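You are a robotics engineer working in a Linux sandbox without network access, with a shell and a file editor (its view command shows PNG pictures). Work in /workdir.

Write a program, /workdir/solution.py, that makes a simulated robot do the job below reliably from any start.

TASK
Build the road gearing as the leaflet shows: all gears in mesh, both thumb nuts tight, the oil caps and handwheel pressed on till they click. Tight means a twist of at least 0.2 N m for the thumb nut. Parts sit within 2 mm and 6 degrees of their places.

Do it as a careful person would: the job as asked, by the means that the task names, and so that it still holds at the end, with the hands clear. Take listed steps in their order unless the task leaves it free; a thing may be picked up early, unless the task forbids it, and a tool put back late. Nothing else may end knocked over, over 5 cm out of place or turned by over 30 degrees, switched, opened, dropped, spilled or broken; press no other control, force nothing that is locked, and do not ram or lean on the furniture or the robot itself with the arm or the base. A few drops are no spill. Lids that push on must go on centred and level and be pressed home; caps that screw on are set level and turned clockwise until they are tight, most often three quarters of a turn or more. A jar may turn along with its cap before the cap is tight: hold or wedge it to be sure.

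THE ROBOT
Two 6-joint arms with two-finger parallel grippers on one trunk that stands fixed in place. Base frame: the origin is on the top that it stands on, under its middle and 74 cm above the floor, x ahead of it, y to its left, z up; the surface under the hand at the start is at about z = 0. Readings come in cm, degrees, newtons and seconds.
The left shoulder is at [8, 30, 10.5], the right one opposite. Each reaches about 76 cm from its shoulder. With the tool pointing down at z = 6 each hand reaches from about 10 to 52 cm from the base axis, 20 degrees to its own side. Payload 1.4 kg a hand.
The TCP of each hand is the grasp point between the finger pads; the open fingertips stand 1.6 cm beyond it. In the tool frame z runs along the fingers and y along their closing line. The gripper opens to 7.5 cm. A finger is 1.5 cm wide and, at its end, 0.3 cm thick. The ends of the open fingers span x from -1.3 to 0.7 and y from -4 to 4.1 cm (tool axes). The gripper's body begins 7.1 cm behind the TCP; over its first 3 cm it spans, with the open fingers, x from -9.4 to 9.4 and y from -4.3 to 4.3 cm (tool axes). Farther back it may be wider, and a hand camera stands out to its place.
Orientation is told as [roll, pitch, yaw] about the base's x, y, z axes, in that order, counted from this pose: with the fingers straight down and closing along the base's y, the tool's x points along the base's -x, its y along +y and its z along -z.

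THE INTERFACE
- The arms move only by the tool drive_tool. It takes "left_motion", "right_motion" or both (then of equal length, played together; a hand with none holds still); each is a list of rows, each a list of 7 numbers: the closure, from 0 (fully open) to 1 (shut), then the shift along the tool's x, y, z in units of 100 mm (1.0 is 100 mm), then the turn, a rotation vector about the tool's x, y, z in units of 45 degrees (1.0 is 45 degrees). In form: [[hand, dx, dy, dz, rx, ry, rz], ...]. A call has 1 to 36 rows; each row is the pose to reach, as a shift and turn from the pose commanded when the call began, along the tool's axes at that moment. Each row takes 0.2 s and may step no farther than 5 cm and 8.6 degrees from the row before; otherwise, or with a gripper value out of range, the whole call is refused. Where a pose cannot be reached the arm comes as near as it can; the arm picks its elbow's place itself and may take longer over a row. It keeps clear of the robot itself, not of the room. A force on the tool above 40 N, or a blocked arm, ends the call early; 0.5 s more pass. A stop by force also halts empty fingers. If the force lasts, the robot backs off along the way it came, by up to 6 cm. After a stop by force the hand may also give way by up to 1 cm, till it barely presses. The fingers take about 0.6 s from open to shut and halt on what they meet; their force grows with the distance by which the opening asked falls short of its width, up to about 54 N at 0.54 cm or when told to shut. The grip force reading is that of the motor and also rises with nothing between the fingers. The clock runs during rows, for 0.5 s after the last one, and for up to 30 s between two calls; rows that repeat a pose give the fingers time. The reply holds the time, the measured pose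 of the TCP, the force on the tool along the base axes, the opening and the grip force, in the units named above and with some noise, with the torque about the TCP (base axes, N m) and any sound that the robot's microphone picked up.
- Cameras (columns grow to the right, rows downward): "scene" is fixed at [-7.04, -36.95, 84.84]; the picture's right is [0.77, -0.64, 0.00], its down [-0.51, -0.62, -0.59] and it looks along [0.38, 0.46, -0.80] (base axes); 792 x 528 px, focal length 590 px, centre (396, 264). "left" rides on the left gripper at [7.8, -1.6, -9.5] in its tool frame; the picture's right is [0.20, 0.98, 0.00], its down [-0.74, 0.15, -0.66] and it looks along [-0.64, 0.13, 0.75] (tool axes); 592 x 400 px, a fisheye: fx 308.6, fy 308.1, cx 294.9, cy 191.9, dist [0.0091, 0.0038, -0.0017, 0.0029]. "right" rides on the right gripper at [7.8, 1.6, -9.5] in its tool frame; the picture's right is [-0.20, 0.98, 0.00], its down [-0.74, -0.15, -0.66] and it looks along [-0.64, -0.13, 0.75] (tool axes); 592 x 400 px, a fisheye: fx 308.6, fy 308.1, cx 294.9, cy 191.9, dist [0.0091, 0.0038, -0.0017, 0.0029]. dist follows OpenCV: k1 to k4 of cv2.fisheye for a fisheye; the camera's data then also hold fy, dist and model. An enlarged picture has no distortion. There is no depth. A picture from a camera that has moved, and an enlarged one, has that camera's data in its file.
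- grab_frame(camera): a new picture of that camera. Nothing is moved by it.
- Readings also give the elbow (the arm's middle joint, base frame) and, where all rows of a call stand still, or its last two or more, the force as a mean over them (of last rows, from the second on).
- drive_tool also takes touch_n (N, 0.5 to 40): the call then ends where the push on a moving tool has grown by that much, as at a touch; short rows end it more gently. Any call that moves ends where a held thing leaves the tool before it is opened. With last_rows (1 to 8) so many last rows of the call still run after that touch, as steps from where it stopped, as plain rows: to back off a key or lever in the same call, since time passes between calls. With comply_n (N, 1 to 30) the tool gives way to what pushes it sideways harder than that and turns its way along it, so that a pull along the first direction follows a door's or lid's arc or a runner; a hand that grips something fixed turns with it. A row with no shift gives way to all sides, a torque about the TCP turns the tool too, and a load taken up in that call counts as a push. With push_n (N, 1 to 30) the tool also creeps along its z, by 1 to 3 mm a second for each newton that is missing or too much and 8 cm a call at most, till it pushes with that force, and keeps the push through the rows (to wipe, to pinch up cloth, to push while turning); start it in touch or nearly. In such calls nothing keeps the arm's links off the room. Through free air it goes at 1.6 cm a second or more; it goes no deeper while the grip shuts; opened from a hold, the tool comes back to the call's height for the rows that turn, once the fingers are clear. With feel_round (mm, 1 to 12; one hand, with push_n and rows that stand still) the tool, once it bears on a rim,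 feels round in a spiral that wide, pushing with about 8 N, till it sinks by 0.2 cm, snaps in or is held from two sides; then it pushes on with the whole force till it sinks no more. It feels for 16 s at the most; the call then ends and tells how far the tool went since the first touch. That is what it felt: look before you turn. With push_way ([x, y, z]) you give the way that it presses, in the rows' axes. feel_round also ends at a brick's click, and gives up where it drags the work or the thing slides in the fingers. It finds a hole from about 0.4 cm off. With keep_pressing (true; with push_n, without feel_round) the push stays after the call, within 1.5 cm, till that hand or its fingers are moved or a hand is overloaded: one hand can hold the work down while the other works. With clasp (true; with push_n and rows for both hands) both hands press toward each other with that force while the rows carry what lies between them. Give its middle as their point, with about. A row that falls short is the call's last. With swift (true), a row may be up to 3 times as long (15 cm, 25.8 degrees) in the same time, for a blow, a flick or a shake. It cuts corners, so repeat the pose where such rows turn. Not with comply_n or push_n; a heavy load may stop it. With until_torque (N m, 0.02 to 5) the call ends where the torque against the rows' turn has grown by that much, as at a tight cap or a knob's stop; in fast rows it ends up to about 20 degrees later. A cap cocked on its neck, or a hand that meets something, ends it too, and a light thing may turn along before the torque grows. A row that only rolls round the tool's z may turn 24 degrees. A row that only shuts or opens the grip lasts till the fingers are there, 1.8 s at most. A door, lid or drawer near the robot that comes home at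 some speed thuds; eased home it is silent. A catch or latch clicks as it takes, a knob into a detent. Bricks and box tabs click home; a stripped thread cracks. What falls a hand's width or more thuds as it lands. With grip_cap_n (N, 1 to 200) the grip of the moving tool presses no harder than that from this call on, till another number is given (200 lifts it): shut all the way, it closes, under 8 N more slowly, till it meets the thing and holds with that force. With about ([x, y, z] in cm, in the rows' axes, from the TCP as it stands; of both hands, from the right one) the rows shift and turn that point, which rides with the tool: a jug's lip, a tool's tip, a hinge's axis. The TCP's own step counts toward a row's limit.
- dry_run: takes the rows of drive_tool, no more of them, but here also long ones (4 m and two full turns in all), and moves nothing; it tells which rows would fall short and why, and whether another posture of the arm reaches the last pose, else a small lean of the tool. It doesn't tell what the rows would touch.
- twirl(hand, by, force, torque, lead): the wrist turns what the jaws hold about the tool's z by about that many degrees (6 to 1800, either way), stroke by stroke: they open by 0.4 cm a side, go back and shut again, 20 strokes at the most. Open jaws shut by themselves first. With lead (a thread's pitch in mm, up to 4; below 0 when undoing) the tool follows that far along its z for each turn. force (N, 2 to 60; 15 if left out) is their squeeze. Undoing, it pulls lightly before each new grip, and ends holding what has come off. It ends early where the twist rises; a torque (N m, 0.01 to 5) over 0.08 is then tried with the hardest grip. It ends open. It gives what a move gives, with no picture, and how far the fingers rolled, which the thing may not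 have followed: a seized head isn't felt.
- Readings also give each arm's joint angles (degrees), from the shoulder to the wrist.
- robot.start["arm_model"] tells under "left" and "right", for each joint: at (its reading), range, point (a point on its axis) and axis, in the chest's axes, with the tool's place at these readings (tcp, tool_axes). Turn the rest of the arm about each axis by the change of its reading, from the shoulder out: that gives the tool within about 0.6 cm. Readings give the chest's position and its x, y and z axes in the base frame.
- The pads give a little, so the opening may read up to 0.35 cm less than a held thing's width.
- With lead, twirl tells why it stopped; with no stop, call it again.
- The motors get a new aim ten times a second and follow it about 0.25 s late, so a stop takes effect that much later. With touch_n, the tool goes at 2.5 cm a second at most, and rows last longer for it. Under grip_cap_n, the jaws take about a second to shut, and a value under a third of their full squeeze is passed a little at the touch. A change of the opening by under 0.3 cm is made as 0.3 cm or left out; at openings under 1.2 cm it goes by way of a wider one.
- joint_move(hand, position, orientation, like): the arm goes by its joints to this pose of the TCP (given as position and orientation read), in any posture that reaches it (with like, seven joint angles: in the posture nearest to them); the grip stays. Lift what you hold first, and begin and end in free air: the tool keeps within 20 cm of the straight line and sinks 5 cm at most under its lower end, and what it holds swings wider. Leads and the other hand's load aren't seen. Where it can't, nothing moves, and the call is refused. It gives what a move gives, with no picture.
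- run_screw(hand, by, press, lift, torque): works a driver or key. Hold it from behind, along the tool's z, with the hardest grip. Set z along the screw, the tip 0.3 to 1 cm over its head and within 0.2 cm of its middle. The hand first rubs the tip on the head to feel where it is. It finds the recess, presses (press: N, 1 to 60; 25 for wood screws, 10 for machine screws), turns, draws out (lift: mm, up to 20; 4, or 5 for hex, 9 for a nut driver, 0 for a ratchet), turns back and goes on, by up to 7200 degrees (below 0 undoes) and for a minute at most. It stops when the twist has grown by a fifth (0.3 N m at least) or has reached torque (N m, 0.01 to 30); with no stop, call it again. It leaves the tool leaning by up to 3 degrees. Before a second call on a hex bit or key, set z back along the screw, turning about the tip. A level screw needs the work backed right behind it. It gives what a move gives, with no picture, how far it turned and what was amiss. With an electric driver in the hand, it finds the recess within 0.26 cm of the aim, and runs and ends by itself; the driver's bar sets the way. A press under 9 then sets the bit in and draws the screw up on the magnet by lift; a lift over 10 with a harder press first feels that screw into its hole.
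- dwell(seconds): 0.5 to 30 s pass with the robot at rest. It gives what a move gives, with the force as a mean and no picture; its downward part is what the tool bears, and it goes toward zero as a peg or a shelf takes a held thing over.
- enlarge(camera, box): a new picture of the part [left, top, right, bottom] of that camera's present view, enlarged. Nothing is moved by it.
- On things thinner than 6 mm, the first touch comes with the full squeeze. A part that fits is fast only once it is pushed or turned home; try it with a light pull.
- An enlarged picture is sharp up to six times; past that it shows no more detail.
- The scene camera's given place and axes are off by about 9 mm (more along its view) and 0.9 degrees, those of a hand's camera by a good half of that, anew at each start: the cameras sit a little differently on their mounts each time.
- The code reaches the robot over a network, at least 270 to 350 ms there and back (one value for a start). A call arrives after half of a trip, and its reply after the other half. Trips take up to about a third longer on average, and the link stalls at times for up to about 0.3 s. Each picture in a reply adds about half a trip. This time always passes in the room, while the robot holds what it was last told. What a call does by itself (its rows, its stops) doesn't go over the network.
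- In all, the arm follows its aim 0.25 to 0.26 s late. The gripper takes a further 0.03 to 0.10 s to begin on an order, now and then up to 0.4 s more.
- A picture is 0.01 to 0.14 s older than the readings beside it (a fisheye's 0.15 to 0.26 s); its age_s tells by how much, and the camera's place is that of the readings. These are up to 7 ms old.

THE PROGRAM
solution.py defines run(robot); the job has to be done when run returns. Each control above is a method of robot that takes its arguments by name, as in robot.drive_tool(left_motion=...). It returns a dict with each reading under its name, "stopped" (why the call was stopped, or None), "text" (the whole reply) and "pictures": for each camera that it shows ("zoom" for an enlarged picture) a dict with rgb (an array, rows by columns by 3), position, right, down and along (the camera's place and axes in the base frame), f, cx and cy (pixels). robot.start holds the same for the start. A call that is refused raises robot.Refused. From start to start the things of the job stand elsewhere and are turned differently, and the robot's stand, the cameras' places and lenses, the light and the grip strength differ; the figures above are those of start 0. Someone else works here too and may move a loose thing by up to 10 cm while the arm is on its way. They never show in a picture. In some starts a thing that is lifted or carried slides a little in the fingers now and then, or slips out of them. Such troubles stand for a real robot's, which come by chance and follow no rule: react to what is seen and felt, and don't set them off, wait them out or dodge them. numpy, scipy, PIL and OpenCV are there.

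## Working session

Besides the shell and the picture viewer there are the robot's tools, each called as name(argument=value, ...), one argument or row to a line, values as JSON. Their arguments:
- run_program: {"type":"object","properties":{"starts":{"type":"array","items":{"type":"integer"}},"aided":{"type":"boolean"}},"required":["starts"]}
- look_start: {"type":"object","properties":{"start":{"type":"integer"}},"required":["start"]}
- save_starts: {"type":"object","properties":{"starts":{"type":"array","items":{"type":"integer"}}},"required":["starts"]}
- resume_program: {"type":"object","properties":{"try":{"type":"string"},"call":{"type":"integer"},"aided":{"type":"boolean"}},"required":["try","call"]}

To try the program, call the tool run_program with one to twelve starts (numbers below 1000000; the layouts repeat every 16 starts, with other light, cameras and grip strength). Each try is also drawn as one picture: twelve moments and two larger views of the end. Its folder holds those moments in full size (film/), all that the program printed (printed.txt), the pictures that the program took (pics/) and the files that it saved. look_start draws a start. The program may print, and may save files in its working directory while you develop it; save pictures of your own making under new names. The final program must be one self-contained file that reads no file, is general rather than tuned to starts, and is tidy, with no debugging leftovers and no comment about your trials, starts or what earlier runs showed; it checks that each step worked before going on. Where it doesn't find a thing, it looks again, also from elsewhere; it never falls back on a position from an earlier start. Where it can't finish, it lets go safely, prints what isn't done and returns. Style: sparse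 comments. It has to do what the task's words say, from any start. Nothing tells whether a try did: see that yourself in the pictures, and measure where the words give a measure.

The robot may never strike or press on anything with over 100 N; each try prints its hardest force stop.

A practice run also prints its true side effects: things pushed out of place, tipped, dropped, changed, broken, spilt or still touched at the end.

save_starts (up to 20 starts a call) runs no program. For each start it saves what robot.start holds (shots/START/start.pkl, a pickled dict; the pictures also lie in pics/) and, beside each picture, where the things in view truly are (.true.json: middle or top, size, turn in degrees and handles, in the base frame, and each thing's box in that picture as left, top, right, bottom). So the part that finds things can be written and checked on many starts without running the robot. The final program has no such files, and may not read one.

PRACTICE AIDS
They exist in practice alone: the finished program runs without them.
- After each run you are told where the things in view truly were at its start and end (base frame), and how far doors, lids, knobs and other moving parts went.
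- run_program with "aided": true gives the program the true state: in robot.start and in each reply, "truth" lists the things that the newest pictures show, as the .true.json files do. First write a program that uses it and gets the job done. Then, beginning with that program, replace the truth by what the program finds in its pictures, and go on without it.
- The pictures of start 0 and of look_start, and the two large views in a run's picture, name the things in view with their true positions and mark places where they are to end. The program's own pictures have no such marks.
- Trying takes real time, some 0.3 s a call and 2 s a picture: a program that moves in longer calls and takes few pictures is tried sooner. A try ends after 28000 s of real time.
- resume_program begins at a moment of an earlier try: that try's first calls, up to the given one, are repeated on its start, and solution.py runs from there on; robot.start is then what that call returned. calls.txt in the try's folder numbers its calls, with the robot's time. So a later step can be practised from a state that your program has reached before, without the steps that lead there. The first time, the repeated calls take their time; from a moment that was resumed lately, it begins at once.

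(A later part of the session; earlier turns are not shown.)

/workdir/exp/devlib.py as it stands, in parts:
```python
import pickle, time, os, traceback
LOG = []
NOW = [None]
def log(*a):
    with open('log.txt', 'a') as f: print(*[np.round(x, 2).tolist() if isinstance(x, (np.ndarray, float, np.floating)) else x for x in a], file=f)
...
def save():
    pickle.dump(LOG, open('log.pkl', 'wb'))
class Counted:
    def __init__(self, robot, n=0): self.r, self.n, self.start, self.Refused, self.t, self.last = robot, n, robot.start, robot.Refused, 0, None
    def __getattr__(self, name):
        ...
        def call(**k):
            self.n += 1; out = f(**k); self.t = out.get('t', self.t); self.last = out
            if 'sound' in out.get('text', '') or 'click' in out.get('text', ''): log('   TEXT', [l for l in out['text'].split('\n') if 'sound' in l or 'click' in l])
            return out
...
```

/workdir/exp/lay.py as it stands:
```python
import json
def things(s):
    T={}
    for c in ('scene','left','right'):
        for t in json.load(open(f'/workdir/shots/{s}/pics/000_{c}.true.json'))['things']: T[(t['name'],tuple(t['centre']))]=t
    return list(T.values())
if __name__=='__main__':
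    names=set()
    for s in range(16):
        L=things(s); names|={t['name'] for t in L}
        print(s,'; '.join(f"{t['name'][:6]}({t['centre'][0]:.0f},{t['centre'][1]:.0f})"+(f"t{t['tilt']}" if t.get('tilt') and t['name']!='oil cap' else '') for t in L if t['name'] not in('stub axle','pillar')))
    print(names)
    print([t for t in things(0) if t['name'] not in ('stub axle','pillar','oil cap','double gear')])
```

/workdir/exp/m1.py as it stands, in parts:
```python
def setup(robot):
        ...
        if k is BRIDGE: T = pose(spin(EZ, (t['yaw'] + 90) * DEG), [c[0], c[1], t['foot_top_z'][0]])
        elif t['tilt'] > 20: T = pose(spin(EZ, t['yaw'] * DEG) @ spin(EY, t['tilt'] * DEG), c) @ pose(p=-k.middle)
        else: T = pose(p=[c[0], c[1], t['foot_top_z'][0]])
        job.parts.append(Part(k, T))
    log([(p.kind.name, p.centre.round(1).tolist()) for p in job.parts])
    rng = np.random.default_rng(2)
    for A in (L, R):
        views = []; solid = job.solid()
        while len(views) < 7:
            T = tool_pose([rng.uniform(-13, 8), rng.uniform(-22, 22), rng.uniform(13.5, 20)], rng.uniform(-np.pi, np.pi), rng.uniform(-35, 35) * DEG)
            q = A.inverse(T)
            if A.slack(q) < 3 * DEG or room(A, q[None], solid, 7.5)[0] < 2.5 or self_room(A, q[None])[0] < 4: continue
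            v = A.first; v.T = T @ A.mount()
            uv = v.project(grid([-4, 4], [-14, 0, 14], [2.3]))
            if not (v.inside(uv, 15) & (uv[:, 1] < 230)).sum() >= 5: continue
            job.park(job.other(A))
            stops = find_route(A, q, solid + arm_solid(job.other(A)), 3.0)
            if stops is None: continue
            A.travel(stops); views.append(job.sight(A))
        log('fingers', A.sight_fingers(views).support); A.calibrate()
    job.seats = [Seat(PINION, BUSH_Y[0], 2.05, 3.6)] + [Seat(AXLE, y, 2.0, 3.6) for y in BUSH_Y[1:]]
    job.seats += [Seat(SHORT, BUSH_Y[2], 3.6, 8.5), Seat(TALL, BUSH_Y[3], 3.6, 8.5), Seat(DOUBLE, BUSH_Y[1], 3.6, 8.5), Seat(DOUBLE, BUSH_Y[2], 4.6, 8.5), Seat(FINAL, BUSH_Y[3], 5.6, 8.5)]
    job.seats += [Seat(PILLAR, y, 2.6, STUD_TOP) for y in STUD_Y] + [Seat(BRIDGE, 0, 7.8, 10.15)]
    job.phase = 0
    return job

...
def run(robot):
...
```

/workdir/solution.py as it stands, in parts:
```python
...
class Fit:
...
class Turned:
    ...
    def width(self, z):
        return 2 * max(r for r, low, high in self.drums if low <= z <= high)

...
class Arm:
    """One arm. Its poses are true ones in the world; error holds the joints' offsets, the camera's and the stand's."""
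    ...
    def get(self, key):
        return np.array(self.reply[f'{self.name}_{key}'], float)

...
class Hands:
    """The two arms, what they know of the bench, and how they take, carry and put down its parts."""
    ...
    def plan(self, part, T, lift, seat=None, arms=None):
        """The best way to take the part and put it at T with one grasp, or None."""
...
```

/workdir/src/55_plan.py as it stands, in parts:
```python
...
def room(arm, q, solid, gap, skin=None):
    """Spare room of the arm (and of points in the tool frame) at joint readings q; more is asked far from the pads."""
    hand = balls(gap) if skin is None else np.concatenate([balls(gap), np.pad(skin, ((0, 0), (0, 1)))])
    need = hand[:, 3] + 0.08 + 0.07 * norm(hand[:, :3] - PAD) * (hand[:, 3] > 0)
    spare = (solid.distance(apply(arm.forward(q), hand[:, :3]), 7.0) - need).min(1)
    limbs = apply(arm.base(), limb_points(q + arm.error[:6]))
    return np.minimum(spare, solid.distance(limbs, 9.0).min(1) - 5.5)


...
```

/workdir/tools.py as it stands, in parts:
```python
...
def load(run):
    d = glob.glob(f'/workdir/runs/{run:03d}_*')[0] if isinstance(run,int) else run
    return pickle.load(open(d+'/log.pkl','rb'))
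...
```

```bash
cd /workdir; python3 - <<'E'
p='/workdir/exp/devlib.py'; s=open(p).read()
s=s.replace("import pickle, time, os, traceback\n","""import pickle, time, os, traceback, signal, threading
BORN, LAST, LIMIT = time.time(), [time.time()], [3600]
class Overdue(BaseException): pass
def watchdog(*a):
    if time.time() - LAST[0] > 240 or time.time() - BORN > LIMIT[0]:
        log('WATCHDOG', ''.join(traceback.format_stack(a[1])[-8:])); save(); os._exit(3)
def guard():
    try: signal.signal(signal.SIGALRM, watchdog); signal.setitimer(signal.ITIMER_REAL, 10, 10)
    except ValueError:
        import sys; me = threading.get_ident()
        def loop():
            while True: time.sleep(10); watchdog(0, sys._current_frames()[me])
        threading.Thread(target=loop, daemon=True).start()
""")
s=s.replace("def __init__(self, robot, n=0): self.r,","def __init__(self, robot, n=0): guard(); self.r,")
s=s.replace("self.n += 1; out = f(**k);","self.n += 1; LAST[0] = time.time(); out = f(**k); LAST[0] = time.time();")
open(p,'w').write(s)
E
cat > exp/mock.py <<'E'
# kinematic stand-in for the robot: follows commands exactly, no contacts, blank pictures
import pickle, json, numpy as np, sys, os
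from lay import things
def make(G, s):
    pose,inv,twist,DEG=G['pose'],G['inv'],G['twist'],G['DEG']; Rot=G['Rotation']
    class Mock:
        class Refused(Exception): pass
        def __init__(self):
            self.start=pickle.load(open(f'/workdir/shots/{s}/start.pkl','rb')); self.start['truth']=things(s)
            self.r={k:v for k,v in self.start.items() if k not in('pictures','arm_model')}; self.T={}; self.lens={}; self.width={}
            for h in ('left','right'):
                self.T[h]=pose(Rot.from_euler('xyz',self.r[h+'_orientation'],degrees=True).as_matrix()@G['DOWN'],self.r[h+'_position'])
                self.lens[h]=inv(self.T[h])@G['View'](self.start['pictures'][h]).read
        def reply(self):
            for h,T in self.T.items():
                self.r[h+'_position']=T[:3,3].tolist(); self.r[h+'_orientation']=Rot.from_matrix(T[:3,:3]@G['DOWN']).as_euler('xyz',degrees=True).tolist()
            return dict(self.r,text='',stopped=None)
        def drive_tool(self,**k):
            for h in self.T:
                rows=k.get(h+'_motion')
                if rows:
                    rows=np.array(rows); assert 1<=len(rows)<=36 and np.isfinite(rows).all() and 0<=rows[:,0].min() and rows[:,0].max()<=1
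                    P=np.concatenate([np.eye(4)[None],twist(rows[:,1:]*[10,10,10,45*DEG,45*DEG,45*DEG])]); d=G['untwist'](inv(P[:-1])@P[1:])
                    if G['norm'](d[:,:3]).max()>5 or G['norm'](d[:,3:]).max()>8.6*DEG: raise self.Refused(f'step too long {d}')
                    self.T[h]=self.T[h]@P[-1]; self.r[h+'_finger_gap']=max(7.5*(1-rows[-1,0]),self.width.get(h,0)); self.r['t']+=.2*len(rows)+.9
            return self.reply()
        def dry_run(self,**k): return dict(text='every row is in reach')
        def grab_frame(self,camera):
            p=dict(self.start['pictures'][camera]); self.r['t']+=.5
            if camera!='scene':
                C=self.T[camera]@self.lens[camera]; p.update(position=C[:3,3],right=C[:3,0],down=C[:3,1],along=C[:3,2])
            return dict(self.reply(),pictures={camera:p})
        def enlarge(self,camera,box):
            r=self.grab_frame(camera); r['pictures']={'zoom':r['pictures'][camera]}; return r
    return Mock()
E
cat > exp/t1.py <<'E'
import sys,os; from mock import make
os.makedirs('/tmp/mk',exist_ok=True); os.chdir('/tmp/mk')
G={'__name__':'__main__'}; G=globals(); exec(compile(open('/workdir/solution.py').read(),'/workdir/solution.py','exec'),G)
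LIMIT[0]=200
def locate(view,kind,T,*a,**k): return Fit(T,None,1,100,.6)
def tooth_phase(*a): return 0,1
Arm.localise=lambda *a:True; Arm.sight_fingers=lambda *a:Fit(0,0,1,1); Arm.calibrate=lambda *a:None
def note(*a): pass
def checkpoint(*a): pass
_f=Hands.fetch
def fetch(self,plan): self.robot.r.width[plan.arm.name]=plan.width-.1; _f(self,plan); self.robot.r.width[plan.arm.name]=0
Hands.fetch=fetch
for s in map(int,sys.argv[1:]):
    open('log.txt','w').close(); t=time.time(); run(make(G,s)); print('== start',s,round(time.time()-t)); os.system("grep -E -A12 'Traceback|WATCHDOG' log.txt; grep -E 'MOUNT|RELAY' log.txt")
E
sed -i 's/while len(views) < 7:/for _ in range(3000):\n            if len(views) == 7: break/' exp/m1.py; ./mk exp/m1.py; timeout 250 ./py exp/t1.py 3
```

```text
MOUNT pinion shaft 8.14 left cost 0.23 G [-0.19, 0.0, 7.68] pitch -12.0 plan s 0.4 t 7.5
MOUNT stub axle 3.04 right cost 0.52 G [-0.29, 0.0, 6.16] pitch -18.0 plan s 1.4 t 34.7
MOUNT stub axle -2.05 right cost 0.23 G [-0.19, 0.0, 6.18] pitch -12.0 plan s 1.0 t 65.8
MOUNT stub axle -7.15 right cost 0.11 G [-0.08, 0.0, 6.2] pitch -6.0 plan s 0.5 t 93.2
MOUNT short spacer -2.05 left cost 1.12 G [0.02, 0.0, 2.07] pitch -0.0 plan s 0.2 t 120.4
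MOUNT tall spacer -7.15 left cost 0.38 G [0.02, 0.0, 2.2] pitch -0.0 plan s 0.2 t 158.4
MOUNT double gear 3.04 left cost 0.06 G [-0.08, 0.0, 3.88] pitch -6.0 plan s 0.2 t 200.3
MOUNT double gear -2.05 left cost 2.83 G [0.12, 0.0, 3.87] pitch 6.0 plan s 0.1 t 235.0
MOUNT final drive gear -7.15 right cost 0.52 G [-0.29, 0.0, 2.76] pitch -18.0 plan s 0.2 t 268.2
MOUNT pillar 12.46 left cost 0.62 G [-0.29, 0.0, 4.96] pitch -18.0 plan s 0.7 t 306.8
MOUNT pillar -12.66 right cost 0.25 G [-0.19, 0.0, 4.98] pitch -12.0 plan s 0.4 t 343.9
MOUNT bearing bridge 0 left cost 0.43 G [-0.0, 0.6, 1.8] pitch -0.0 plan s 0.1 t 377.6
== start 3 8
```

```bash
cd /workdir; sed -i 's/hand\[:, :3\]), 7.0) - need/hand[:, :3]), 8.5) - need/' src/55_plan.py; sed -i "s/log('fingers', A.sight_fingers/assert len(views) == 7; log('fingers', A.sight_fingers/" exp/m1.py; sed -i 's/LIMIT = time.time(), \[time.time()\], \[3600\]/LIMIT = time.time(), [time.time()], [1500]/' exp/devlib.py; ./mk exp/m1.py; timeout 250 ./py exp/t1.py 7 2 13 3 | cut -c1-150
```

```text
MOUNT pinion shaft 8.14 right cost 2.23 G [-0.39, 0.0, 7.62] pitch -24.0 plan s 0.3 t 79.1
MOUNT stub axle 3.04 right cost 0.52 G [-0.29, 0.0, 6.16] pitch -18.0 plan s 1.7 t 110.8
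MOUNT stub axle -2.05 right cost 0.23 G [-0.19, 0.0, 6.18] pitch -12.0 plan s 1.2 t 138.0
MOUNT stub axle -7.15 right cost 0.11 G [-0.08, 0.0, 6.2] pitch -6.0 plan s 0.6 t 165.4
MOUNT short spacer -2.05 right cost 1.43 G [-0.28, 0.0, 2.24] pitch -12.0 plan s 0.2 t 192.6
MOUNT tall spacer -7.15 left cost 0.38 G [0.02, 0.0, 2.2] pitch -0.0 plan s 0.2 t 221.1
MOUNT double gear 3.04 left cost 0.06 G [-0.08, 0.0, 3.88] pitch -6.0 plan s 0.3 t 259.3
MOUNT double gear -2.05 left cost 0.07 G [-0.08, 0.0, 3.88] pitch -6.0 plan s 0.2 t 299.2
MOUNT final drive gear -7.15 left cost 0.06 G [-0.08, 0.0, 2.8] pitch -6.0 plan s 0.2 t 326.1
MOUNT pillar 12.46 left cost 0.62 G [-0.29, 0.0, 4.96] pitch -18.0 plan s 0.8 t 356.2
MOUNT pillar -12.66 right cost 0.25 G [-0.19, 0.0, 4.98] pitch -12.0 plan s 0.4 t 387.5
MOUNT bearing bridge 0 left cost 0.43 G [-0.0, 0.6, 1.8] pitch -0.0 plan s 0.2 t 421.2
MOUNT pinion shaft 8.14 right cost 0.92 G [-0.39, 0.0, 7.62] pitch -24.0 plan s 0.3 t 79.1
MOUNT stub axle 3.04 right cost 0.52 G [-0.29, 0.0, 6.16] pitch -18.0 plan s 1.8 t 107.5
MOUNT stub axle -2.05 right cost 0.23 G [-0.19, 0.0, 6.18] pitch -12.0 plan s 1.2 t 134.7
MOUNT stub axle -7.15 right cost 0.11 G [-0.08, 0.0, 6.2] pitch -6.0 plan s 0.6 t 162.1
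MOUNT short spacer -2.05 left cost 1.12 G [0.02, 0.0, 2.07] pitch -0.0 plan s 0.1 t 189.3
MOUNT tall spacer -7.15 left cost 0.38 G [0.02, 0.0, 2.2] pitch -0.0 plan s 0.2 t 229.0
MOUNT double gear 3.04 left cost 0.06 G [-0.08, 0.0, 3.88] pitch -6.0 plan s 0.3 t 268.7
MOUNT double gear -2.05 left cost 0.07 G [-0.08, 0.0, 3.88] pitch -6.0 plan s 0.1 t 308.6
MOUNT final drive gear -7.15 left cost 0.06 G [-0.08, 0.0, 2.8] pitch -6.0 plan s 0.2 t 336.5
MOUNT pillar 12.46 left cost 0.62 G [-0.29, 0.0, 4.96] pitch -18.0 plan s 0.9 t 366.2
MOUNT pillar -12.66 right cost 0.25 G [-0.19, 0.0, 4.98] pitch -12.0 plan s 0.5 t 397.5
MOUNT bearing bridge 0 left cost 0.43 G [-0.0, 0.6, 1.8] pitch -0.0 plan s 0.1 t 431.2
MOUNT pinion shaft 8.14 right cost 0.92 G [-0.39, 0.0, 7.62] pitch -24.0 plan s 0.2 t 79.1
MOUNT stub axle 3.04 right cost 0.52 G [-0.29, 0.0, 6.16] pitch -18.0 plan s 1.8 t 108.1
MOUNT stub axle -2.05 right cost 0.23 G [-0.19, 0.0, 6.18] pitch -12.0 plan s 1.2 t 135.3
MOUNT stub axle -7.15 right cost 0.1 G [-0.08, 0.0, 6.2] pitch -6.0 plan s 0.6 t 162.7
MOUNT short spacer -2.05 left cost 1.12 G [0.02, 0.0, 2.07] pitch -0.0 plan s 0.2 t 189.9
MOUNT tall spacer -7.15 left cost 0.38 G [0.02, 0.0, 2.2] pitch -0.0 plan s 0.2 t 227.5
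MOUNT double gear 3.04 left cost 0.06 G [-0.08, 0.0, 3.88] pitch -6.0 plan s 0.3 t 267.3
MOUNT double gear -2.05 left cost 0.06 G [-0.08, 0.0, 3.88] pitch -6.0 plan s 0.2 t 301.3
MOUNT final drive gear -7.15 left cost 0.06 G [-0.08, 0.0, 2.8] pitch -6.0 plan s 0.2 t 330.4
MOUNT pillar 12.46 left cost 0.62 G [-0.29, 0.0, 4.96] pitch -18.0 plan s 0.9 t 359.7
MOUNT pillar -12.66 right cost 0.25 G [-0.19, 0.0, 4.98] pitch -12.0 plan s 0.5 t 391.0
MOUNT bearing bridge 0 left cost 0.43 G [-0.0, 0.6, 1.8] pitch -0.0 plan s 0.1 t 424.7
MOUNT pinion shaft 8.14 left cost 0.23 G [-0.19, 0.0, 7.68] pitch -12.0 plan s 0.4 t 78.2
MOUNT stub axle 3.04 right cost 0.52 G [-0.29, 0.0, 6.16] pitch -18.0 plan s 1.7 t 111.3
MOUNT stub axle -2.05 right cost 0.23 G [-0.19, 0.0, 6.18] pitch -12.0 plan s 1.2 t 142.4
MOUNT stub axle -7.15 right cost 0.11 G [-0.08, 0.0, 6.2] pitch -6.0 plan s 0.6 t 169.8
MOUNT short spacer -2.05 left cost 1.12 G [0.02, 0.0, 2.07] pitch -0.0 plan s 0.2 t 197.0
MOUNT tall spacer -7.15 left cost 0.38 G [0.02, 0.0, 2.2] pitch -0.0 plan s 0.2 t 235.0
MOUNT double gear 3.04 left cost 0.06 G [-0.08, 0.0, 3.88] pitch -6.0 plan s 0.3 t 276.9
MOUNT double gear -2.05 left cost 2.83 G [0.12, 0.0, 3.87] pitch 6.0 plan s 0.1 t 311.6
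MOUNT final drive gear -7.15 right cost 0.52 G [-0.29, 0.0, 2.76] pitch -18.0 plan s 0.3 t 344.8
MOUNT pillar 12.46 left cost 0.62 G [-0.29, 0.0, 4.96] pitch -18.0 plan s 0.9 t 383.4
MOUNT pillar -12.66 right cost 0.25 G [-0.19, 0.0, 4.98] pitch -12.0 plan s 0.5 t 420.5
MOUNT bearing bridge 0 left cost 0.43 G [-0.0, 0.6, 1.8] pitch -0.0 plan s 0.1 t 454.2
== start 7 8
== start 2 8
== start 13 8
== start 3 8
```

run_program(
  starts=[3,7,2,13],
  aided=true,
)

```text
start 3: the program ran to its end; ended at 499 s after 266 calls; force stops 0; side effects: none; picture: runs/012_start3/film.png
truly, at the start (base frame, cm): stub axle middle [34.5, -11.8, 3.7], turned -90.0 degrees; stub axle middle [34.5, -16.0, 3.7], turned -90.0 degrees; stub axle middle [34.5, -20.2, 3.7], turned -90.0 degrees; pinion shaft middle [43.9, 9.8, 4.1], turned 146.0 degrees; short spacer middle [8.8, 11.2, 0.5], turned 35.0 degrees; tall spacer middle [24.3, 30.1, 1.0], turned 127.0 degrees; double gear middle [14.5, 39.1, 1.6], turned 175.0 degrees; double gear middle [41.4, 34.1, 1.6], turned -156.0 degrees; final drive gear middle [15.8, 21.0, 1.1], turned -41.0 degrees; bearing bridge middle [36.5, 9.4, 1.9], turned -90.0 degrees; pillar middle [28.5, -12.5, 4.6], turned -90.0 degrees; pillar middle [28.5, -19.5, 4.6], turned -90.0 degrees; thumb nut middle [49.7, -20.5, 0.7], turned 109.0 degrees; thumb nut middle [12.0, -1.6, 0.7], turned 132.0 degrees; oil cap middle [46.5, -2.4, 0.9], turned 166.0 degrees; oil cap middle [34.7, -28.8, 0.9], turned 101.0 degrees
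truly, at the end (base frame, cm): stub axle middle [25.5, 12.6, 5.3], turned -31.0 degrees; stub axle middle [25.5, 7.4, 5.3], turned -31.0 degrees; stub axle middle [25.5, 2.3, 5.3], turned -32.0 degrees; pinion shaft middle [25.5, 17.6, 6.2], turned 146.0 degrees; double gear middle [25.4, 7.4, 6.2], turned 26.0 degrees; double gear middle [25.5, 12.6, 5.2], turned -153.0 degrees; final drive gear middle [25.5, 2.2, 6.7], turned -100.0 degrees; bearing bridge middle [25.5, 9.4, 8.5], turned -90.0 degrees; pillar middle [25.5, 22.0, 5.2], turned 30.0 degrees; pillar middle [25.5, -3.2, 5.2], turned -25.0 degrees; thumb nut middle [49.7, -20.5, 0.7], turned 109.0 degrees; thumb nut middle [12.0, -1.6, 0.7], turned 132.0 degrees; oil cap middle [46.5, -2.4, 0.9], turned 166.0 degrees; oil cap middle [34.7, -28.8, 0.9], turned 101.0 degrees; oil cap middle [47.4, -15.0, 0.9], turned 115.0 degrees; handwheel middle [40.4, -18.4, 2.9], turned -90.0 degrees

start 7: the program ran to its end; ended at 161 s after 96 calls; force stops 0; side effects: gears pinion is still touched; picture: runs/012_start7/film.png
truly, at the start (base frame, cm): stub axle middle [34.5, -11.8, 3.7], turned -90.0 degrees; stub axle middle [34.5, -16.0, 3.7], turned -90.0 degrees; stub axle middle [34.5, -20.2, 3.7], turned -90.0 degrees; pinion shaft middle [20.7, -29.1, 4.1], turned 114.0 degrees; short spacer middle [45.1, -1.6, 0.5], turned -45.0 degrees; tall spacer middle [27.4, 28.4, 1.0], turned 154.0 degrees; double gear middle [20.5, 40.9, 1.6], turned -89.0 degrees; double gear middle [31.3, 38.7, 1.6], turned -123.0 degrees; final drive gear middle [44.9, 30.2, 1.1], turned -80.0 degrees; bearing bridge middle [36.5, 9.4, 1.9], turned -90.0 degrees; pillar middle [28.5, -12.5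, 4.6], turned -90.0 degrees; pillar middle [28.5, -19.5, 4.6], turned -90.0 degrees; thumb nut middle [46.1, 13.8, 0.7], turned 121.0 degrees; thumb nut middle [40.5, -0.7, 0.7], turned 80.0 degrees; oil cap middle [43.6, 7.2, 0.9], turned -26.0 degrees; oil cap middle [42.9, 0.0, 0.8], turned -24.0 degrees
truly, at the end (base frame, cm): stub axle middle [34.5, -11.8, 3.7], turned -90.0 degrees; stub axle middle [34.5, -16.0, 3.7], turned -90.0 degrees; stub axle middle [34.5, -20.2, 3.7], turned -90.0 degrees; pinion shaft middle [25.5, 17.5, 8.6], turned -126.0 degrees; short spacer middle [45.1, -1.6, 0.5], turned -45.0 degrees; tall spacer middle [27.4, 28.4, 1.0], turned 154.0 degrees; double gear middle [20.5, 40.9, 1.6], turned -89.0 degrees; double gear middle [31.3, 38.7, 1.6], turned -123.0 degrees; final drive gear middle [44.9, 30.2, 1.1], turned -80.0 degrees; bearing bridge middle [36.5, 9.4, 1.9], turned -90.0 degrees; pillar middle [28.5, -12.5, 4.6], turned -90.0 degrees; pillar middle [28.5, -19.5, 4.6], turned -90.0 degrees; thumb nut middle [46.1, 13.8, 0.7], turned 121.0 degrees; thumb nut middle [40.5, -0.7, 0.7], turned 80.0 degrees; oil cap middle [43.6, 7.2, 0.9], turned -26.0 degrees; oil cap middle [42.9, 0.0, 0.8], turned -24.0 degrees

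start 2: the program ran to its end; ended at 535 s after 308 calls; force stops 0; side effects: none; picture: runs/012_start2/film.png
truly, at the start (base frame, cm): stub axle middle [34.5, -11.8, 3.7], turned -90.0 degrees; stub axle middle [34.5, -16.0, 3.7], turned -90.0 degrees; stub axle middle [34.5, -20.2, 3.7], turned -90.0 degrees; pinion shaft middle [24.5, -27.8, 4.1], turned -153.0 degrees; short spacer middle [43.7, 9.4, 0.5], turned -33.0 degrees; tall spacer middle [44.9, 21.2, 1.0], turned 1.0 degrees; double gear middle [20.4, 38.0, 1.6], turned 101.0 degrees; double gear middle [30.7, 48.0, 1.6], turned 86.0 degrees; final drive gear middle [33.0, 32.1, 1.1], turned -102.0 degrees; bearing bridge middle [36.5, 9.4, 1.9], turned -90.0 degrees; pillar middle [28.5, -12.5, 4.6], turned -90.0 degrees; pillar middle [28.5, -19.5, 4.6], turned -90.0 degrees; thumb nut middle [13.1, 7.4, 0.7], turned -59.0 degrees; thumb nut middle [4.4, 8.0, 0.7], turned 102.0 degrees; oil cap middle [34.4, -28.8, 0.9], turned 65.0 degrees; oil cap middle [49.6, -14.2, 0.9], turned 4.0 degrees
truly, at the end (base frame, cm): stub axle middle [25.5, 12.5, 5.3], turned -31.0 degrees; stub axle middle [25.5, 7.4, 5.3], turned -31.0 degrees; pinion shaft middle [25.5, 17.7, 6.2], turned -169.0 degrees; double gear middle [25.4, 12.5, 5.2], turned -30.0 degrees; double gear middle [25.5, 7.4, 6.2], turned 39.0 degrees; final drive gear middle [25.4, 2.3, 6.7], turned -159.0 degrees; bearing bridge middle [25.5, 9.4, 8.5], turned -90.0 degrees; pillar middle [25.6, 22.0, 5.2], turned -73.0 degrees; pillar middle [25.5, -3.2, 5.2], turned -15.0 degrees; thumb nut middle [13.1, 7.4, 0.7], turned -59.0 degrees; thumb nut middle [4.4, 8.0, 0.7], turned 102.0 degrees; oil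 cap middle [34.4, -28.8, 0.9], turned 65.0 degrees; oil cap middle [49.6, -14.2, 0.9], turned 4.0 degrees; oil cap middle [16.7, -23.0, 0.9], turned -40.0 degrees; handwheel middle [41.6, -17.0, 2.9], turned -66.0 degrees; flywheel middle [26.5, 63.6, 6.1], turned 90.0 degrees

start 13: the program ran to its end; ended at 505 s after 269 calls; force stops 0; side effects: none; picture: runs/012_start13/film.png
truly, at the start (base frame, cm): stub axle middle [34.5, -11.8, 3.7], turned -90.0 degrees; stub axle middle [34.5, -16.0, 3.7], turned -90.0 degrees; stub axle middle [34.5, -20.2, 3.7], turned -90.0 degrees; pinion shaft middle [30.1, -29.7, 4.1], turned -37.0 degrees; short spacer middle [41.3, 10.0, 0.5], turned 51.0 degrees; tall spacer middle [25.9, 32.3, 1.0], turned -5.0 degrees; double gear middle [23.7, 45.5, 1.6], turned -13.0 degrees; double gear middle [32.8, 35.1, 1.6], turned 170.0 degrees; final drive gear middle [43.9, 20.0, 1.1], turned -17.0 degrees; bearing bridge middle [36.5, 9.4, 1.9], turned -90.0 degrees; pillar middle [28.5, -12.5, 4.6], turned -90.0 degrees; pillar middle [28.5, -19.5, 4.6], turned -90.0 degrees; thumb nut middle [46.5, 5.1, 0.7], turned 152.0 degrees; thumb nut middle [17.0, -16.0, 0.7], turned 1.0 degrees; oil cap middle [18.3, -20.1, 0.8], turned 12.0 degrees; oil cap middle [16.1, -22.0, 0.9], turned -77.0 degrees
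truly, at the end (base frame, cm): stub axle middle [25.5, 12.6, 5.3], turned -15.0 degrees; stub axle middle [25.5, 7.4, 5.3], turned -59.0 degrees; stub axle middle [25.5, 2.4, 5.3], turned -10.0 degrees; pinion shaft middle [25.5, 17.7, 6.2], turned -7.0 degrees; double gear middle [25.5, 12.5, 5.2], turned -10.0 degrees; double gear middle [25.4, 7.4, 6.2], turned 171.0 degrees; final drive gear middle [25.5, 2.4, 6.7], turned -175.0 degrees; bearing bridge middle [25.5, 9.4, 8.5], turned -90.0 degrees; pillar middle [25.5, 22.0, 5.2], turned -60.0 degrees; pillar middle [25.5, -3.2, 5.2], turned -15.0 degrees; thumb nut middle [46.5, 5.1, 0.7], turned 152.0 degrees; thumb nut middle [17.0, -16.0, 0.7], turned 1.0 degrees; oil cap middle [18.3, -20.1, 0.8], turned 12.0 degrees; handwheel middle [39.8, -18.5, 2.9], turned -99.0 degrees; flywheel middle [26.5, 63.6, 6.1], turned 90.0 degrees; end cap middle [39.5, 64.8, 4.4], turned 90.0 degrees
```

```bash
cd /workdir; cut -c1-200 runs/012_start3/log.txt | sed -n '30,130p'
```

```text
   #13 sight  
fingers 0.97
CHECKPOINT setup call 33 t 70.5
MOUNT pinion shaft 8.14 left cost 0.23 G [-0.19, 0.0, 7.68] pitch -12.0 plan s 0.4 t 70.5
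   #14 look pinion shaft 0.58
  descent None miss [0.06, -0.06, 0.23] F [0.9, -0.6, 0.3]
  gap 1.16 of 1.2 force 31.7 [0.0, -0.4, 0.6]
  lift None 1.16 [-1.0, 0.6, -2.8]
  sight True [-0.05, -0.02, -0.06] [0.31, -0.26, -0.07]
   #15 sight  
   #16 hold pinion shaft 0.67
  hold change [0.01, 0.01, 0.06] foot [0.03, 0.02, 0.06] tilt [-0.16, 0.36, 0.03] score 0.67
  at [-0.04, 0.07, 2.06]
  insert None foot [-0.08, 0.03, -0.03] up 1.55 F [0.8, -0.6, 2.4] M [0.06, 0.04, 0.01] gap 1.16
  sight True [-0.04, -0.08, -0.08] [0.33, -0.28, 0.03]
   #17 sight  
   #18 look pinion shaft 0.65
  placed [-0.01, -0.02, 0.01] axis [0.12, 0.03, 57.3] 0.65
CHECKPOINT 0 call 53 t 104.8
MOUNT stub axle 3.04 left cost 0.52 G [-0.29, 0.0, 6.16] pitch -18.0 plan s 1.9 t 104.8
   #19 look stub axle 0.64
  descent None miss [0.04, -0.11, 0.45] F [1.0, -0.5, -0.2]
  gap 1.09 of 1.2 force 27.3 [-1.0, 3.5, 0.2]
  lift None 1.09 [-0.2, 1.6, -1.3]
  sight True [0.03, -0.08, -0.02] [0.16, -0.24, 0.23]
   #20 sight  
   #21 hold stub axle 0.62
  hold change [0.13, 0.01, -0.09] foot [0.11, 0.03, -0.09] tilt [-0.26, -0.36, 0.08] score 0.62
  at [0.06, 0.03, 2.09]
  insert None foot [-0.09, -0.02, -0.06] up 1.6 F [-0.5, -0.5, 2.6] M [0.06, 0.03, 0.0] gap 1.09
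  sight True [-0.0, -0.06, -0.03] [0.11, -0.26, 0.15]
   #22 sight  
   #23 look stub axle 0.55
  placed [0.03, 0.01, 0.0] axis [-0.5, 0.05, 57.29] 0.55
CHECKPOINT 1 call 72 t 136.4
MOUNT stub axle -2.05 right cost 0.24 G [-0.19, 0.0, 6.18] pitch -12.0 plan s 1.2 t 136.4
   #24 look stub axle 0.6
  descent None miss [0.03, 0.02, -0.01] F [-0.2, 0.0, 0.1]
  gap 1.09 of 1.2 force 27.0 [0.9, 0.0, 0.1]
  lift None 1.09 [-0.8, -0.1, -0.4]
  sight True [0.04, -0.12, -0.09] [0.42, 0.19, 0.13]
   #25 sight  
   #26 hold stub axle 0.67
  hold change [-0.07, 0.01, 0.15] foot [-0.07, 0.0, 0.15] tilt [0.13, 0.03, -0.03] score 0.67
  at [0.05, -0.13, 1.95]
  insert None foot [0.04, 0.03, 0.09] up 1.6 F [0.8, 0.7, 2.5] M [-0.01, 0.07, -0.04] gap 1.09
  sight True [0.03, -0.07, -0.07] [0.37, 0.25, 0.05]
   #27 sight  
   #28 look stub axle 0.64
  placed [-0.03, 0.02, 0.08] axis [-0.11, -0.05, 57.3] 0.64
CHECKPOINT 2 call 91 t 169.7
MOUNT stub axle -7.15 right cost 0.22 G [0.12, 0.0, 6.19] pitch 6.0 plan s 0.6 t 169.7
   #29 look stub axle 0.5
  descent None miss [0.09, 0.08, 0.15] F [-0.3, 0.3, 0.4]
  gap 1.12 of 1.2 force 26.6 [-2.7, -0.9, -0.5]
  lift None 1.12 [0.5, 0.7, -1.6]
  sight True [-0.0, -0.03, 0.0] [0.05, 0.51, 0.26]
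   #30 sight  
   #31 hold stub axle 0.57
  hold change [-0.16, 0.01, 0.12] foot [-0.14, -0.0, 0.12] tilt [0.24, 0.33, 0.02] score 0.57
  at [0.09, 0.04, 1.98]
  insert None foot [0.07, 0.12, 0.05] up 1.6 F [0.0, 0.5, 1.9] M [0.02, 0.03, 0.03] gap 1.12
  sight True [-0.12, -0.07, 0.0] [0.09, 0.52, 0.08]
   #32 sight  
   #33 look stub axle 0.63
  placed [-0.03, -0.04, 0.05] axis [-0.28, 0.04, 57.3] 0.63
CHECKPOINT 3 call 109 t 198.9
MOUNT short spacer -2.05 left cost 1.09 G [0.02, 0.0, 2.27] pitch -0.0 plan s 0.2 t 198.9
   #34 look short spacer 0.69
  descent None miss [0.1, 0.04, -0.02] F [0.6, -0.6, 0.7]
  gap 1.85 of 2 force 32.2 [0.0, -0.6, 0.9]
  lift None 1.85 [0.2, -0.4, -0.6]
  sight True [-0.06, -0.07, -0.06] [0.19, -0.11, -0.07]
   #35 sight  
   #36 hold short spacer 0.64
  hold change [0.0, 0.0, -0.03] foot [0.0, 0.0, -0.03] tilt [0.04, 0.09, 0.0] score 0.64
  at [0.0, 0.16, 5.41]
  insert None foot [0.01, -0.04, 0.0] up 4.9 F [0.2, -0.2, 2.4] M [0.03, 0.01, 0.01] gap 1.85
  sight True [-0.13, -0.09, -0.08] [0.13, -0.12, -0.17]
   #37 sight  
   #38 look short spacer 0.6
  placed [0.06, 0.06, 0.02] axis [0.03, 0.07, 57.3] 0.6
CHECKPOINT 4 call 129 t 238.1
MOUNT tall spacer -7.15 left cost 0.29 G [0.02, 0.0, 2.2] pitch -0.0 plan s 0.2 t 238.1
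   #39 look tall spacer 0.68
  descent None miss [0.03, -0.04, 0.08] F [-0.5, -0.2, 0.3]
  gap 1.88 of 2 force 26.4 [-0.1, -0.8, 0.8]
  lift None 1.88 [-0.3, -0.7, -1.4]
  sight True [0.08, -0.06, 0.13] [0.1, 0.53, -0.16]
   #40 sight  
   #41 hold tall spacer 0.66
  hold change [0.06, 0.0, 0.04] foot [0.06, 0.0, 0.04] tilt [-0.02, -0.12, -0.0] score 0.66
  at [0.02, 0.0, 5.41]
  insert None foot [0.06, -0.01, -0.03] up 4.9 F [-0.3, -0.2, -0.5] M [0.01, -0.01, -0.02] gap 1.88
  sight True [0.05, -0.07, 0.14] [0.08, 0.65, -0.08]
   #42 sight  
   #43 look tall spacer 0.65
  placed [-0.07, -0.07, -0.01] axis [-0.4, 0.01, 57.29] 0.65
CHECKPOINT 5 call 148 t 274.9
MOUNT double gear 3.04 left cost 0.06 G [-0.08, 0.0, 3.88] pitch -6.0 plan s 0.2 t 274.9
   #44 look double gear 0.67
```

```bash
cd /workdir; grep -v '#' runs/012_start7/log.txt | cut -c1-170 | tail -n +16 | head -50; for s in 3 2 13; do echo == $s; grep -E 'MOUNT|insert|placed|phase|Trace|hold change|CHECKPOINT 11' runs/012_start$s/log.txt | cut -c1-130 | tail -n 29; done
```

```text
  sight True [0.01, 0.14, -0.07] [0.1, -0.15, -0.31]
fingers 1.0
CHECKPOINT setup call 35 t 83.2
MOUNT pinion shaft 8.14 right cost 1.5 G [-0.39, 0.0, 7.62] pitch -24.0 plan s 0.3 t 83.2
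  descent None miss [-0.07, 0.1, 0.02] F [0.9, -0.6, 0.7]
  gap 1.16 of 1.2 force 30.9 [-0.8, -0.2, -0.8]
  lift None 1.16 [-0.2, -0.6, -1.6]
  sight True [0.32, -0.09, 0.29] [0.12, 0.55, -0.25]
  hold change [0.07, -0.0, 0.0] foot [0.06, -0.01, 0.01] tilt [0.08, -0.13, -0.04] score 0.62
  at [-0.07, -0.18, 1.7]
  insert stopped in row 4 (right hand): the force on the tool changed by as much as was asked; the commanded pose now lies on the row's line, as far along as the tool got
  sight True [0.31, -0.07, 0.3] [0.05, 0.56, -0.33]
  sight True [0.35, 0.08, 0.3] [0.01, 0.62, -0.46]
  hold change [-0.0, -0.0, -0.0] foot [-0.0, -0.01, -0.0] tilt [0.03, -0.0, -0.01] score 0.63
  at [-0.06, -0.12, 1.97]
  insert stopped in row 3 (right hand): the force on the tool changed by as much as was asked; the commanded pose now lies on the row's line, as far along as the tool got
  sight True [0.31, -0.01, 0.3] [0.09, 0.6, -0.34]
  sight True [0.35, 0.08, 0.28] [-0.03, 0.64, -0.44]
  hold change [0.0, 0.0, -0.01] foot [-0.0, -0.0, -0.01] tilt [0.06, -0.09, -0.03] score 0.61
  at [0.12, -0.11, 2.01]
  insert stopped in row 2 (right hand): the force on the tool changed by as much as was asked; the commanded pose now lies on the row's line, as far along as the tool got
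  sight True [0.33, -0.02, 0.3] [0.06, 0.63, -0.25]
  sight True [0.33, 0.02, 0.28] [-0.01, 0.63, -0.38]
  hold change [-0.0, -0.0, -0.0] foot [-0.0, -0.0, -0.0] tilt [0.02, -0.0, -0.01] score 0.63
  at [-0.03, 0.06, 2.16]
  insert stopped in row 2 (right hand): the force on the tool changed by as much as was asked; the commanded pose now lies on the row's line, as far along as the tool got
  sight True [0.32, -0.11, 0.29] [0.01, 0.62, -0.35]
  sight True [0.33, -0.09, 0.32] [0.1, 0.59, -0.31]
  hold change [0.0, 0.0, -0.0] foot [-0.0, 0.0, -0.0] tilt [-0.03, -0.03, 0.01] score 0.63
  at [0.03, 0.28, 2.15]
  insert stopped in row 3 (right hand): the force on the tool changed by as much as was asked; the commanded pose now lies on the row's line, as far along as the tool got
  sight True [0.34, -0.0, 0.31] [-0.08, 0.63, -0.4]
  sight True [0.37, -0.01, 0.28] [0.01, 0.62, -0.4]
  hold change [-0.0, -0.0, -0.02] foot [-0.0, -0.01, -0.02] tilt [0.1, -0.03, -0.04] score 0.63
  at [0.08, -0.05, 2.03]
  insert stopped in row 4 (right hand): the force on the tool changed by as much as was asked; the commanded pose now lies on the row's line, as far along as the tool got
  sight True [0.34, 0.04, 0.3] [-0.03, 0.58, -0.45]
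Traceback (most recent call last):
  File "solution.py", line 1414, in run
    mount(job, seat); checkpoint(job, k)
    ~~~~~^^^^^^^^^^^
  File "solution.py", line 1398, in mount
    else: raise Trouble('does not go in')
          ^^^^^^^^^^^^^^^^^^^^^^^^^^^^^^^
<run_path>.Trouble: does not go in

== 3
  insert None foot [0.06, -0.01, -0.03] up 4.9 F [-0.3, -0.2, -0.5] M [0.01, -0.01, -0.02] gap 1.88
  placed [-0.07, -0.07, -0.01] axis [-0.4, 0.01, 57.29] 0.65
MOUNT double gear 3.04 left cost 0.06 G [-0.08, 0.0, 3.88] pitch -6.0 plan s 0.2 t 274.9
  hold change [-0.1, 0.02, 0.12] foot [-0.1, 0.03, 0.12] tilt [-0.23, 0.32, 0.02] score 0.64
  insert None foot [-0.04, -0.01, -0.17] up 4.9 F [-0.1, 0.0, -0.9] M [0.0, 0.05, 0.02] gap 1.95
  placed [0.07, 0.05, -0.18] axis [0.49, -0.11, 57.29] 0.67
  phase -10.0 0.34
MOUNT double gear -2.05 left cost 2.7 G [0.12, 0.0, 3.87] pitch 6.0 plan s 0.1 t 308.3
  hold change [0.14, -0.0, -0.14] foot [0.17, -0.01, -0.13] tilt [0.2, 0.84, 0.02] score 0.63
  insert None foot [0.02, 0.05, -0.08] up 3.9 F [-0.6, 0.1, 0.1] M [0.02, 0.04, -0.01] gap 1.95
  placed [-0.04, -0.03, -0.08] axis [-0.84, -0.53, 57.29] 0.62
  phase -8.75 0.39
MOUNT final drive gear -7.15 right cost 0.52 G [-0.29, 0.0, 2.76] pitch -18.0 plan s 0.3 t 343.7
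  hold change [-0.04, 0.01, 0.02] foot [-0.04, 0.01, 0.01] tilt [-0.0, 0.28, 0.0] score 0.54
  insert None foot [-0.03, 0.01, -0.08] up 2.9 F [-0.6, 0.8, 1.1] M [0.0, 0.04, 0.03] gap 2.15
  placed [-0.04, -0.05, -0.07] axis [0.18, 0.07, 57.3] 0.63
MOUNT pillar 12.46 left cost 0.52 G [-0.29, 0.0, 4.96] pitch -18.0 plan s 0.8 t 383.9
  hold change [0.2, 0.01, -0.27] foot [0.19, 0.0, -0.26] tilt [0.09, -0.2, -0.03] score 0.68
  insert None foot [0.04, 0.0, -0.16] up 6.94 F [-0.9, -0.1, 1.6] M [0.01, 0.02, -0.01] gap 1.49
  placed [0.07, -0.02, -0.09] axis [0.13, -0.09, 57.3] 0.63
MOUNT pillar -12.66 right cost 0.4 G [-0.19, 0.0, 4.98] pitch -12.0 plan s 0.4 t 424.5
  hold change [0.09, 0.01, 0.22] foot [0.1, 0.01, 0.22] tilt [0.04, 0.05, -0.01] score 0.58
  insert None foot [0.02, 0.14, -0.01] up 6.94 F [-0.1, 0.1, 2.2] M [-0.01, 0.01, 0.02] gap 1.52
  placed [-0.0, 0.02, 0.08] axis [0.1, -0.18, 57.3] 0.66
MOUNT bearing bridge 0 left cost 0.39 G [-0.0, 0.6, 1.8] pitch -0.0 plan s 0.1 t 459.2
  hold change [0.14, -0.01, 0.09] foot [0.14, -0.01, 0.09] tilt [0.03, -0.32, -0.0] score 0.47
  insert None foot [-0.0, 0.07, -0.12] up 2.35 F [0.6, -1.0, -3.1] M [-0.09, 0.01, 0.02] gap 2.38
  placed [0.02, -0.02, -0.07] axis [0.44, 0.26, 57.29] 0.47
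CHECKPOINT 11 call 265 t 492.6
== 2
  placed [0.01, -0.08, -0.18] axis [0.4, -0.31, 57.29] 0.64
  phase -6.25 0.46
MOUNT final drive gear -7.15 left cost 0.2 G [-0.08, 0.0, 2.8] pitch -6.0 plan s 0.2 t 343.0
  hold change [-0.06, 0.03, 0.13] foot [-0.06, 0.03, 0.13] tilt [0.08, -0.03, -0.01] score 0.54
  insert None foot [0.02, -0.16, -0.12] up 2.9 F [-0.9, -0.7, -1.0] M [0.02, -0.02, -0.03] gap 2.12
  placed [-0.07, 0.01, -0.03] axis [0.24, -0.2, 57.29] 0.57
MOUNT pillar 12.46 left cost 0.55 G [-0.29, 0.0, 4.96] pitch -18.0 plan s 0.7 t 373.8
  hold change [0.08, 0.04, -0.21] foot [0.07, 0.07, -0.21] tilt [-0.59, -0.35, 0.19] score 0.63
  insert None foot [-0.03, -0.0, -0.16] up 6.94 F [-0.1, 0.8, 2.5] M [0.05, 0.05, -0.03] gap 1.51
  placed [-0.04, 0.08, -0.11] axis [0.44, -0.41, 57.29] 0.63
MOUNT pillar -12.66 right cost 0.52 G [-0.29, 0.0, 4.96] pitch -18.0 plan s 0.4 t 406.1
  hold change [0.02, 0.0, -0.06] foot [0.05, -0.01, -0.06] tilt [0.2, 0.62, -0.06] score 0.6
  insert None foot [0.06, 0.02, 0.02] up 6.94 F [-0.3, -0.5, 1.7] M [-0.02, 0.02, -0.02] gap 1.51
  placed [0.02, -0.06, 0.11] axis [-0.03, -0.29, 57.3] 0.64
MOUNT bearing bridge 0 left cost 0.51 G [-0.0, 0.71, 1.78] pitch -0.0 plan s 0.1 t 444.1
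  hold change [-0.01, 0.02, 0.12] foot [-0.01, 0.02, 0.12] tilt [-0.15, -0.38, 0.03] score 0.45
  insert stopped in row 8 (left hand): the force on the tool changed by as much as was asked; the commanded pose now lies on the r
  hold change [-0.02, -0.04, -0.0] foot [-0.04, -0.04, 0.0] tilt [0.02, -2.22, 0.01] score 0.49
  insert stopped in row 9 (left hand): the force on the tool changed by as much as was asked; the commanded pose now lies on the r
  hold change [-0.04, 0.01, 0.03] foot [-0.05, 0.01, 0.03] tilt [0.01, -2.52, 0.01] score 0.49
  insert stopped in row 8 (left hand): the force on the tool changed by as much as was asked; the commanded pose now lies on the r
  hold change [-0.03, -0.0, -0.0] foot [-0.05, -0.0, 0.0] tilt [-0.11, -2.6, 0.02] score 0.5
  insert stopped in row 6 (left hand): the force on the tool changed by as much as was asked; the commanded pose now lies on the r
  hold change [-0.01, 0.01, 0.07] foot [0.02, 0.01, 0.06] tilt [0.01, 4.49, -0.02] score 0.49
  insert stopped in row 6 (left hand): the force on the tool changed by as much as was asked; the commanded pose now lies on the r
  hold change [-0.03, 0.04, 0.04] foot [-0.03, 0.04, 0.04] tilt [-0.0, 1.41, -0.01] score 0.49
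  insert None foot [0.02, -0.24, -0.24] up 2.35 F [0.1, -1.0, -3.2] M [0.16, 0.04, -0.03] gap 2.38
  placed [-0.0, -0.02, -0.13] axis [-0.66, 0.17, 57.29] 0.49
CHECKPOINT 11 call 307 t 528.7
== 13
  insert None foot [-0.06, 0.01, -0.03] up 4.9 F [0.2, -0.1, 3.5] M [0.0, 0.03, 0.04] gap 1.88
  placed [0.01, 0.01, 0.03] axis [0.21, 0.16, 57.3] 0.61
MOUNT double gear 3.04 left cost 0.06 G [-0.08, 0.0, 3.88] pitch -6.0 plan s 0.3 t 296.9
  hold change [-0.02, 0.02, -0.09] foot [-0.02, 0.02, -0.09] tilt [-0.05, 0.18, 0.0] score 0.65
  insert None foot [-0.01, 0.06, -0.16] up 4.9 F [-0.2, -0.4, 0.0] M [-0.03, 0.05, 0.0] gap 1.93
  placed [0.04, -0.01, -0.19] axis [0.4, -0.08, 57.29] 0.65
  phase 11.25 0.38
MOUNT double gear -2.05 left cost 0.06 G [-0.08, 0.0, 3.88] pitch -6.0 plan s 0.1 t 329.6
  hold change [0.07, 0.02, -0.07] foot [0.07, 0.02, -0.07] tilt [-0.14, 0.09, 0.01] score 0.64
  insert None foot [-0.07, 0.05, -0.18] up 3.9 F [0.1, 0.3, -1.5] M [-0.02, 0.01, 0.01] gap 1.95
  placed [0.01, -0.01, -0.19] axis [0.1, -0.08, 57.3] 0.63
  phase -6.25 0.4
MOUNT final drive gear -7.15 left cost 0.0 G [0.02, 0.0, 2.8] pitch -0.0 plan s 0.2 t 361.6
  hold change [-0.02, 0.01, 0.15] foot [-0.02, 0.01, 0.15] tilt [-0.12, -0.16, -0.0] score 0.52
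  insert stopped in row 10 (left hand): the force on the tool changed by as much as was asked; the commanded pose now lies on the 
  placed [-0.06, 0.18, -0.23] axis [0.13, 0.39, 57.29] 0.5
MOUNT pillar 12.46 left cost 0.52 G [-0.29, 0.0, 4.96] pitch -18.0 plan s 0.9 t 393.8
  hold change [-0.22, 0.02, 0.02] foot [-0.26, 0.03, 0.04] tilt [-0.23, -0.83, 0.07] score 0.66
  insert None foot [-0.06, 0.03, -0.07] up 6.94 F [-0.5, 0.9, 4.2] M [-0.01, 0.0, -0.03] gap 1.52
  placed [-0.04, 0.13, -0.14] axis [0.12, -0.26, 57.3] 0.62
MOUNT pillar -12.66 right cost 0.23 G [-0.19, 0.0, 4.98] pitch -12.0 plan s 0.4 t 429.0
  hold change [0.01, 0.01, -0.02] foot [0.03, 0.01, -0.02] tilt [-0.03, 0.43, 0.01] score 0.63
  insert None foot [-0.07, -0.1, -0.08] up 6.94 F [-0.2, -0.7, 2.6] M [-0.03, 0.03, 0.0] gap 1.52
  placed [0.04, -0.05, 0.04] axis [0.0, -0.08, 57.3] 0.66
MOUNT bearing bridge 0 left cost 0.39 G [-0.0, 0.6, 1.8] pitch -0.0 plan s 0.1 t 464.8
  hold change [-0.13, 0.02, 0.05] foot [-0.13, 0.02, 0.05] tilt [-0.05, -0.19, 0.0] score 0.48
  insert None foot [0.01, 0.01, -0.1] up 2.35 F [0.0, -0.5, -0.8] M [0.06, 0.0, 0.05] gap 2.4
  placed [0.01, 0.01, -0.16] axis [0.02, 0.6, 57.29] 0.48
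CHECKPOINT 11 call 268 t 499.3
```

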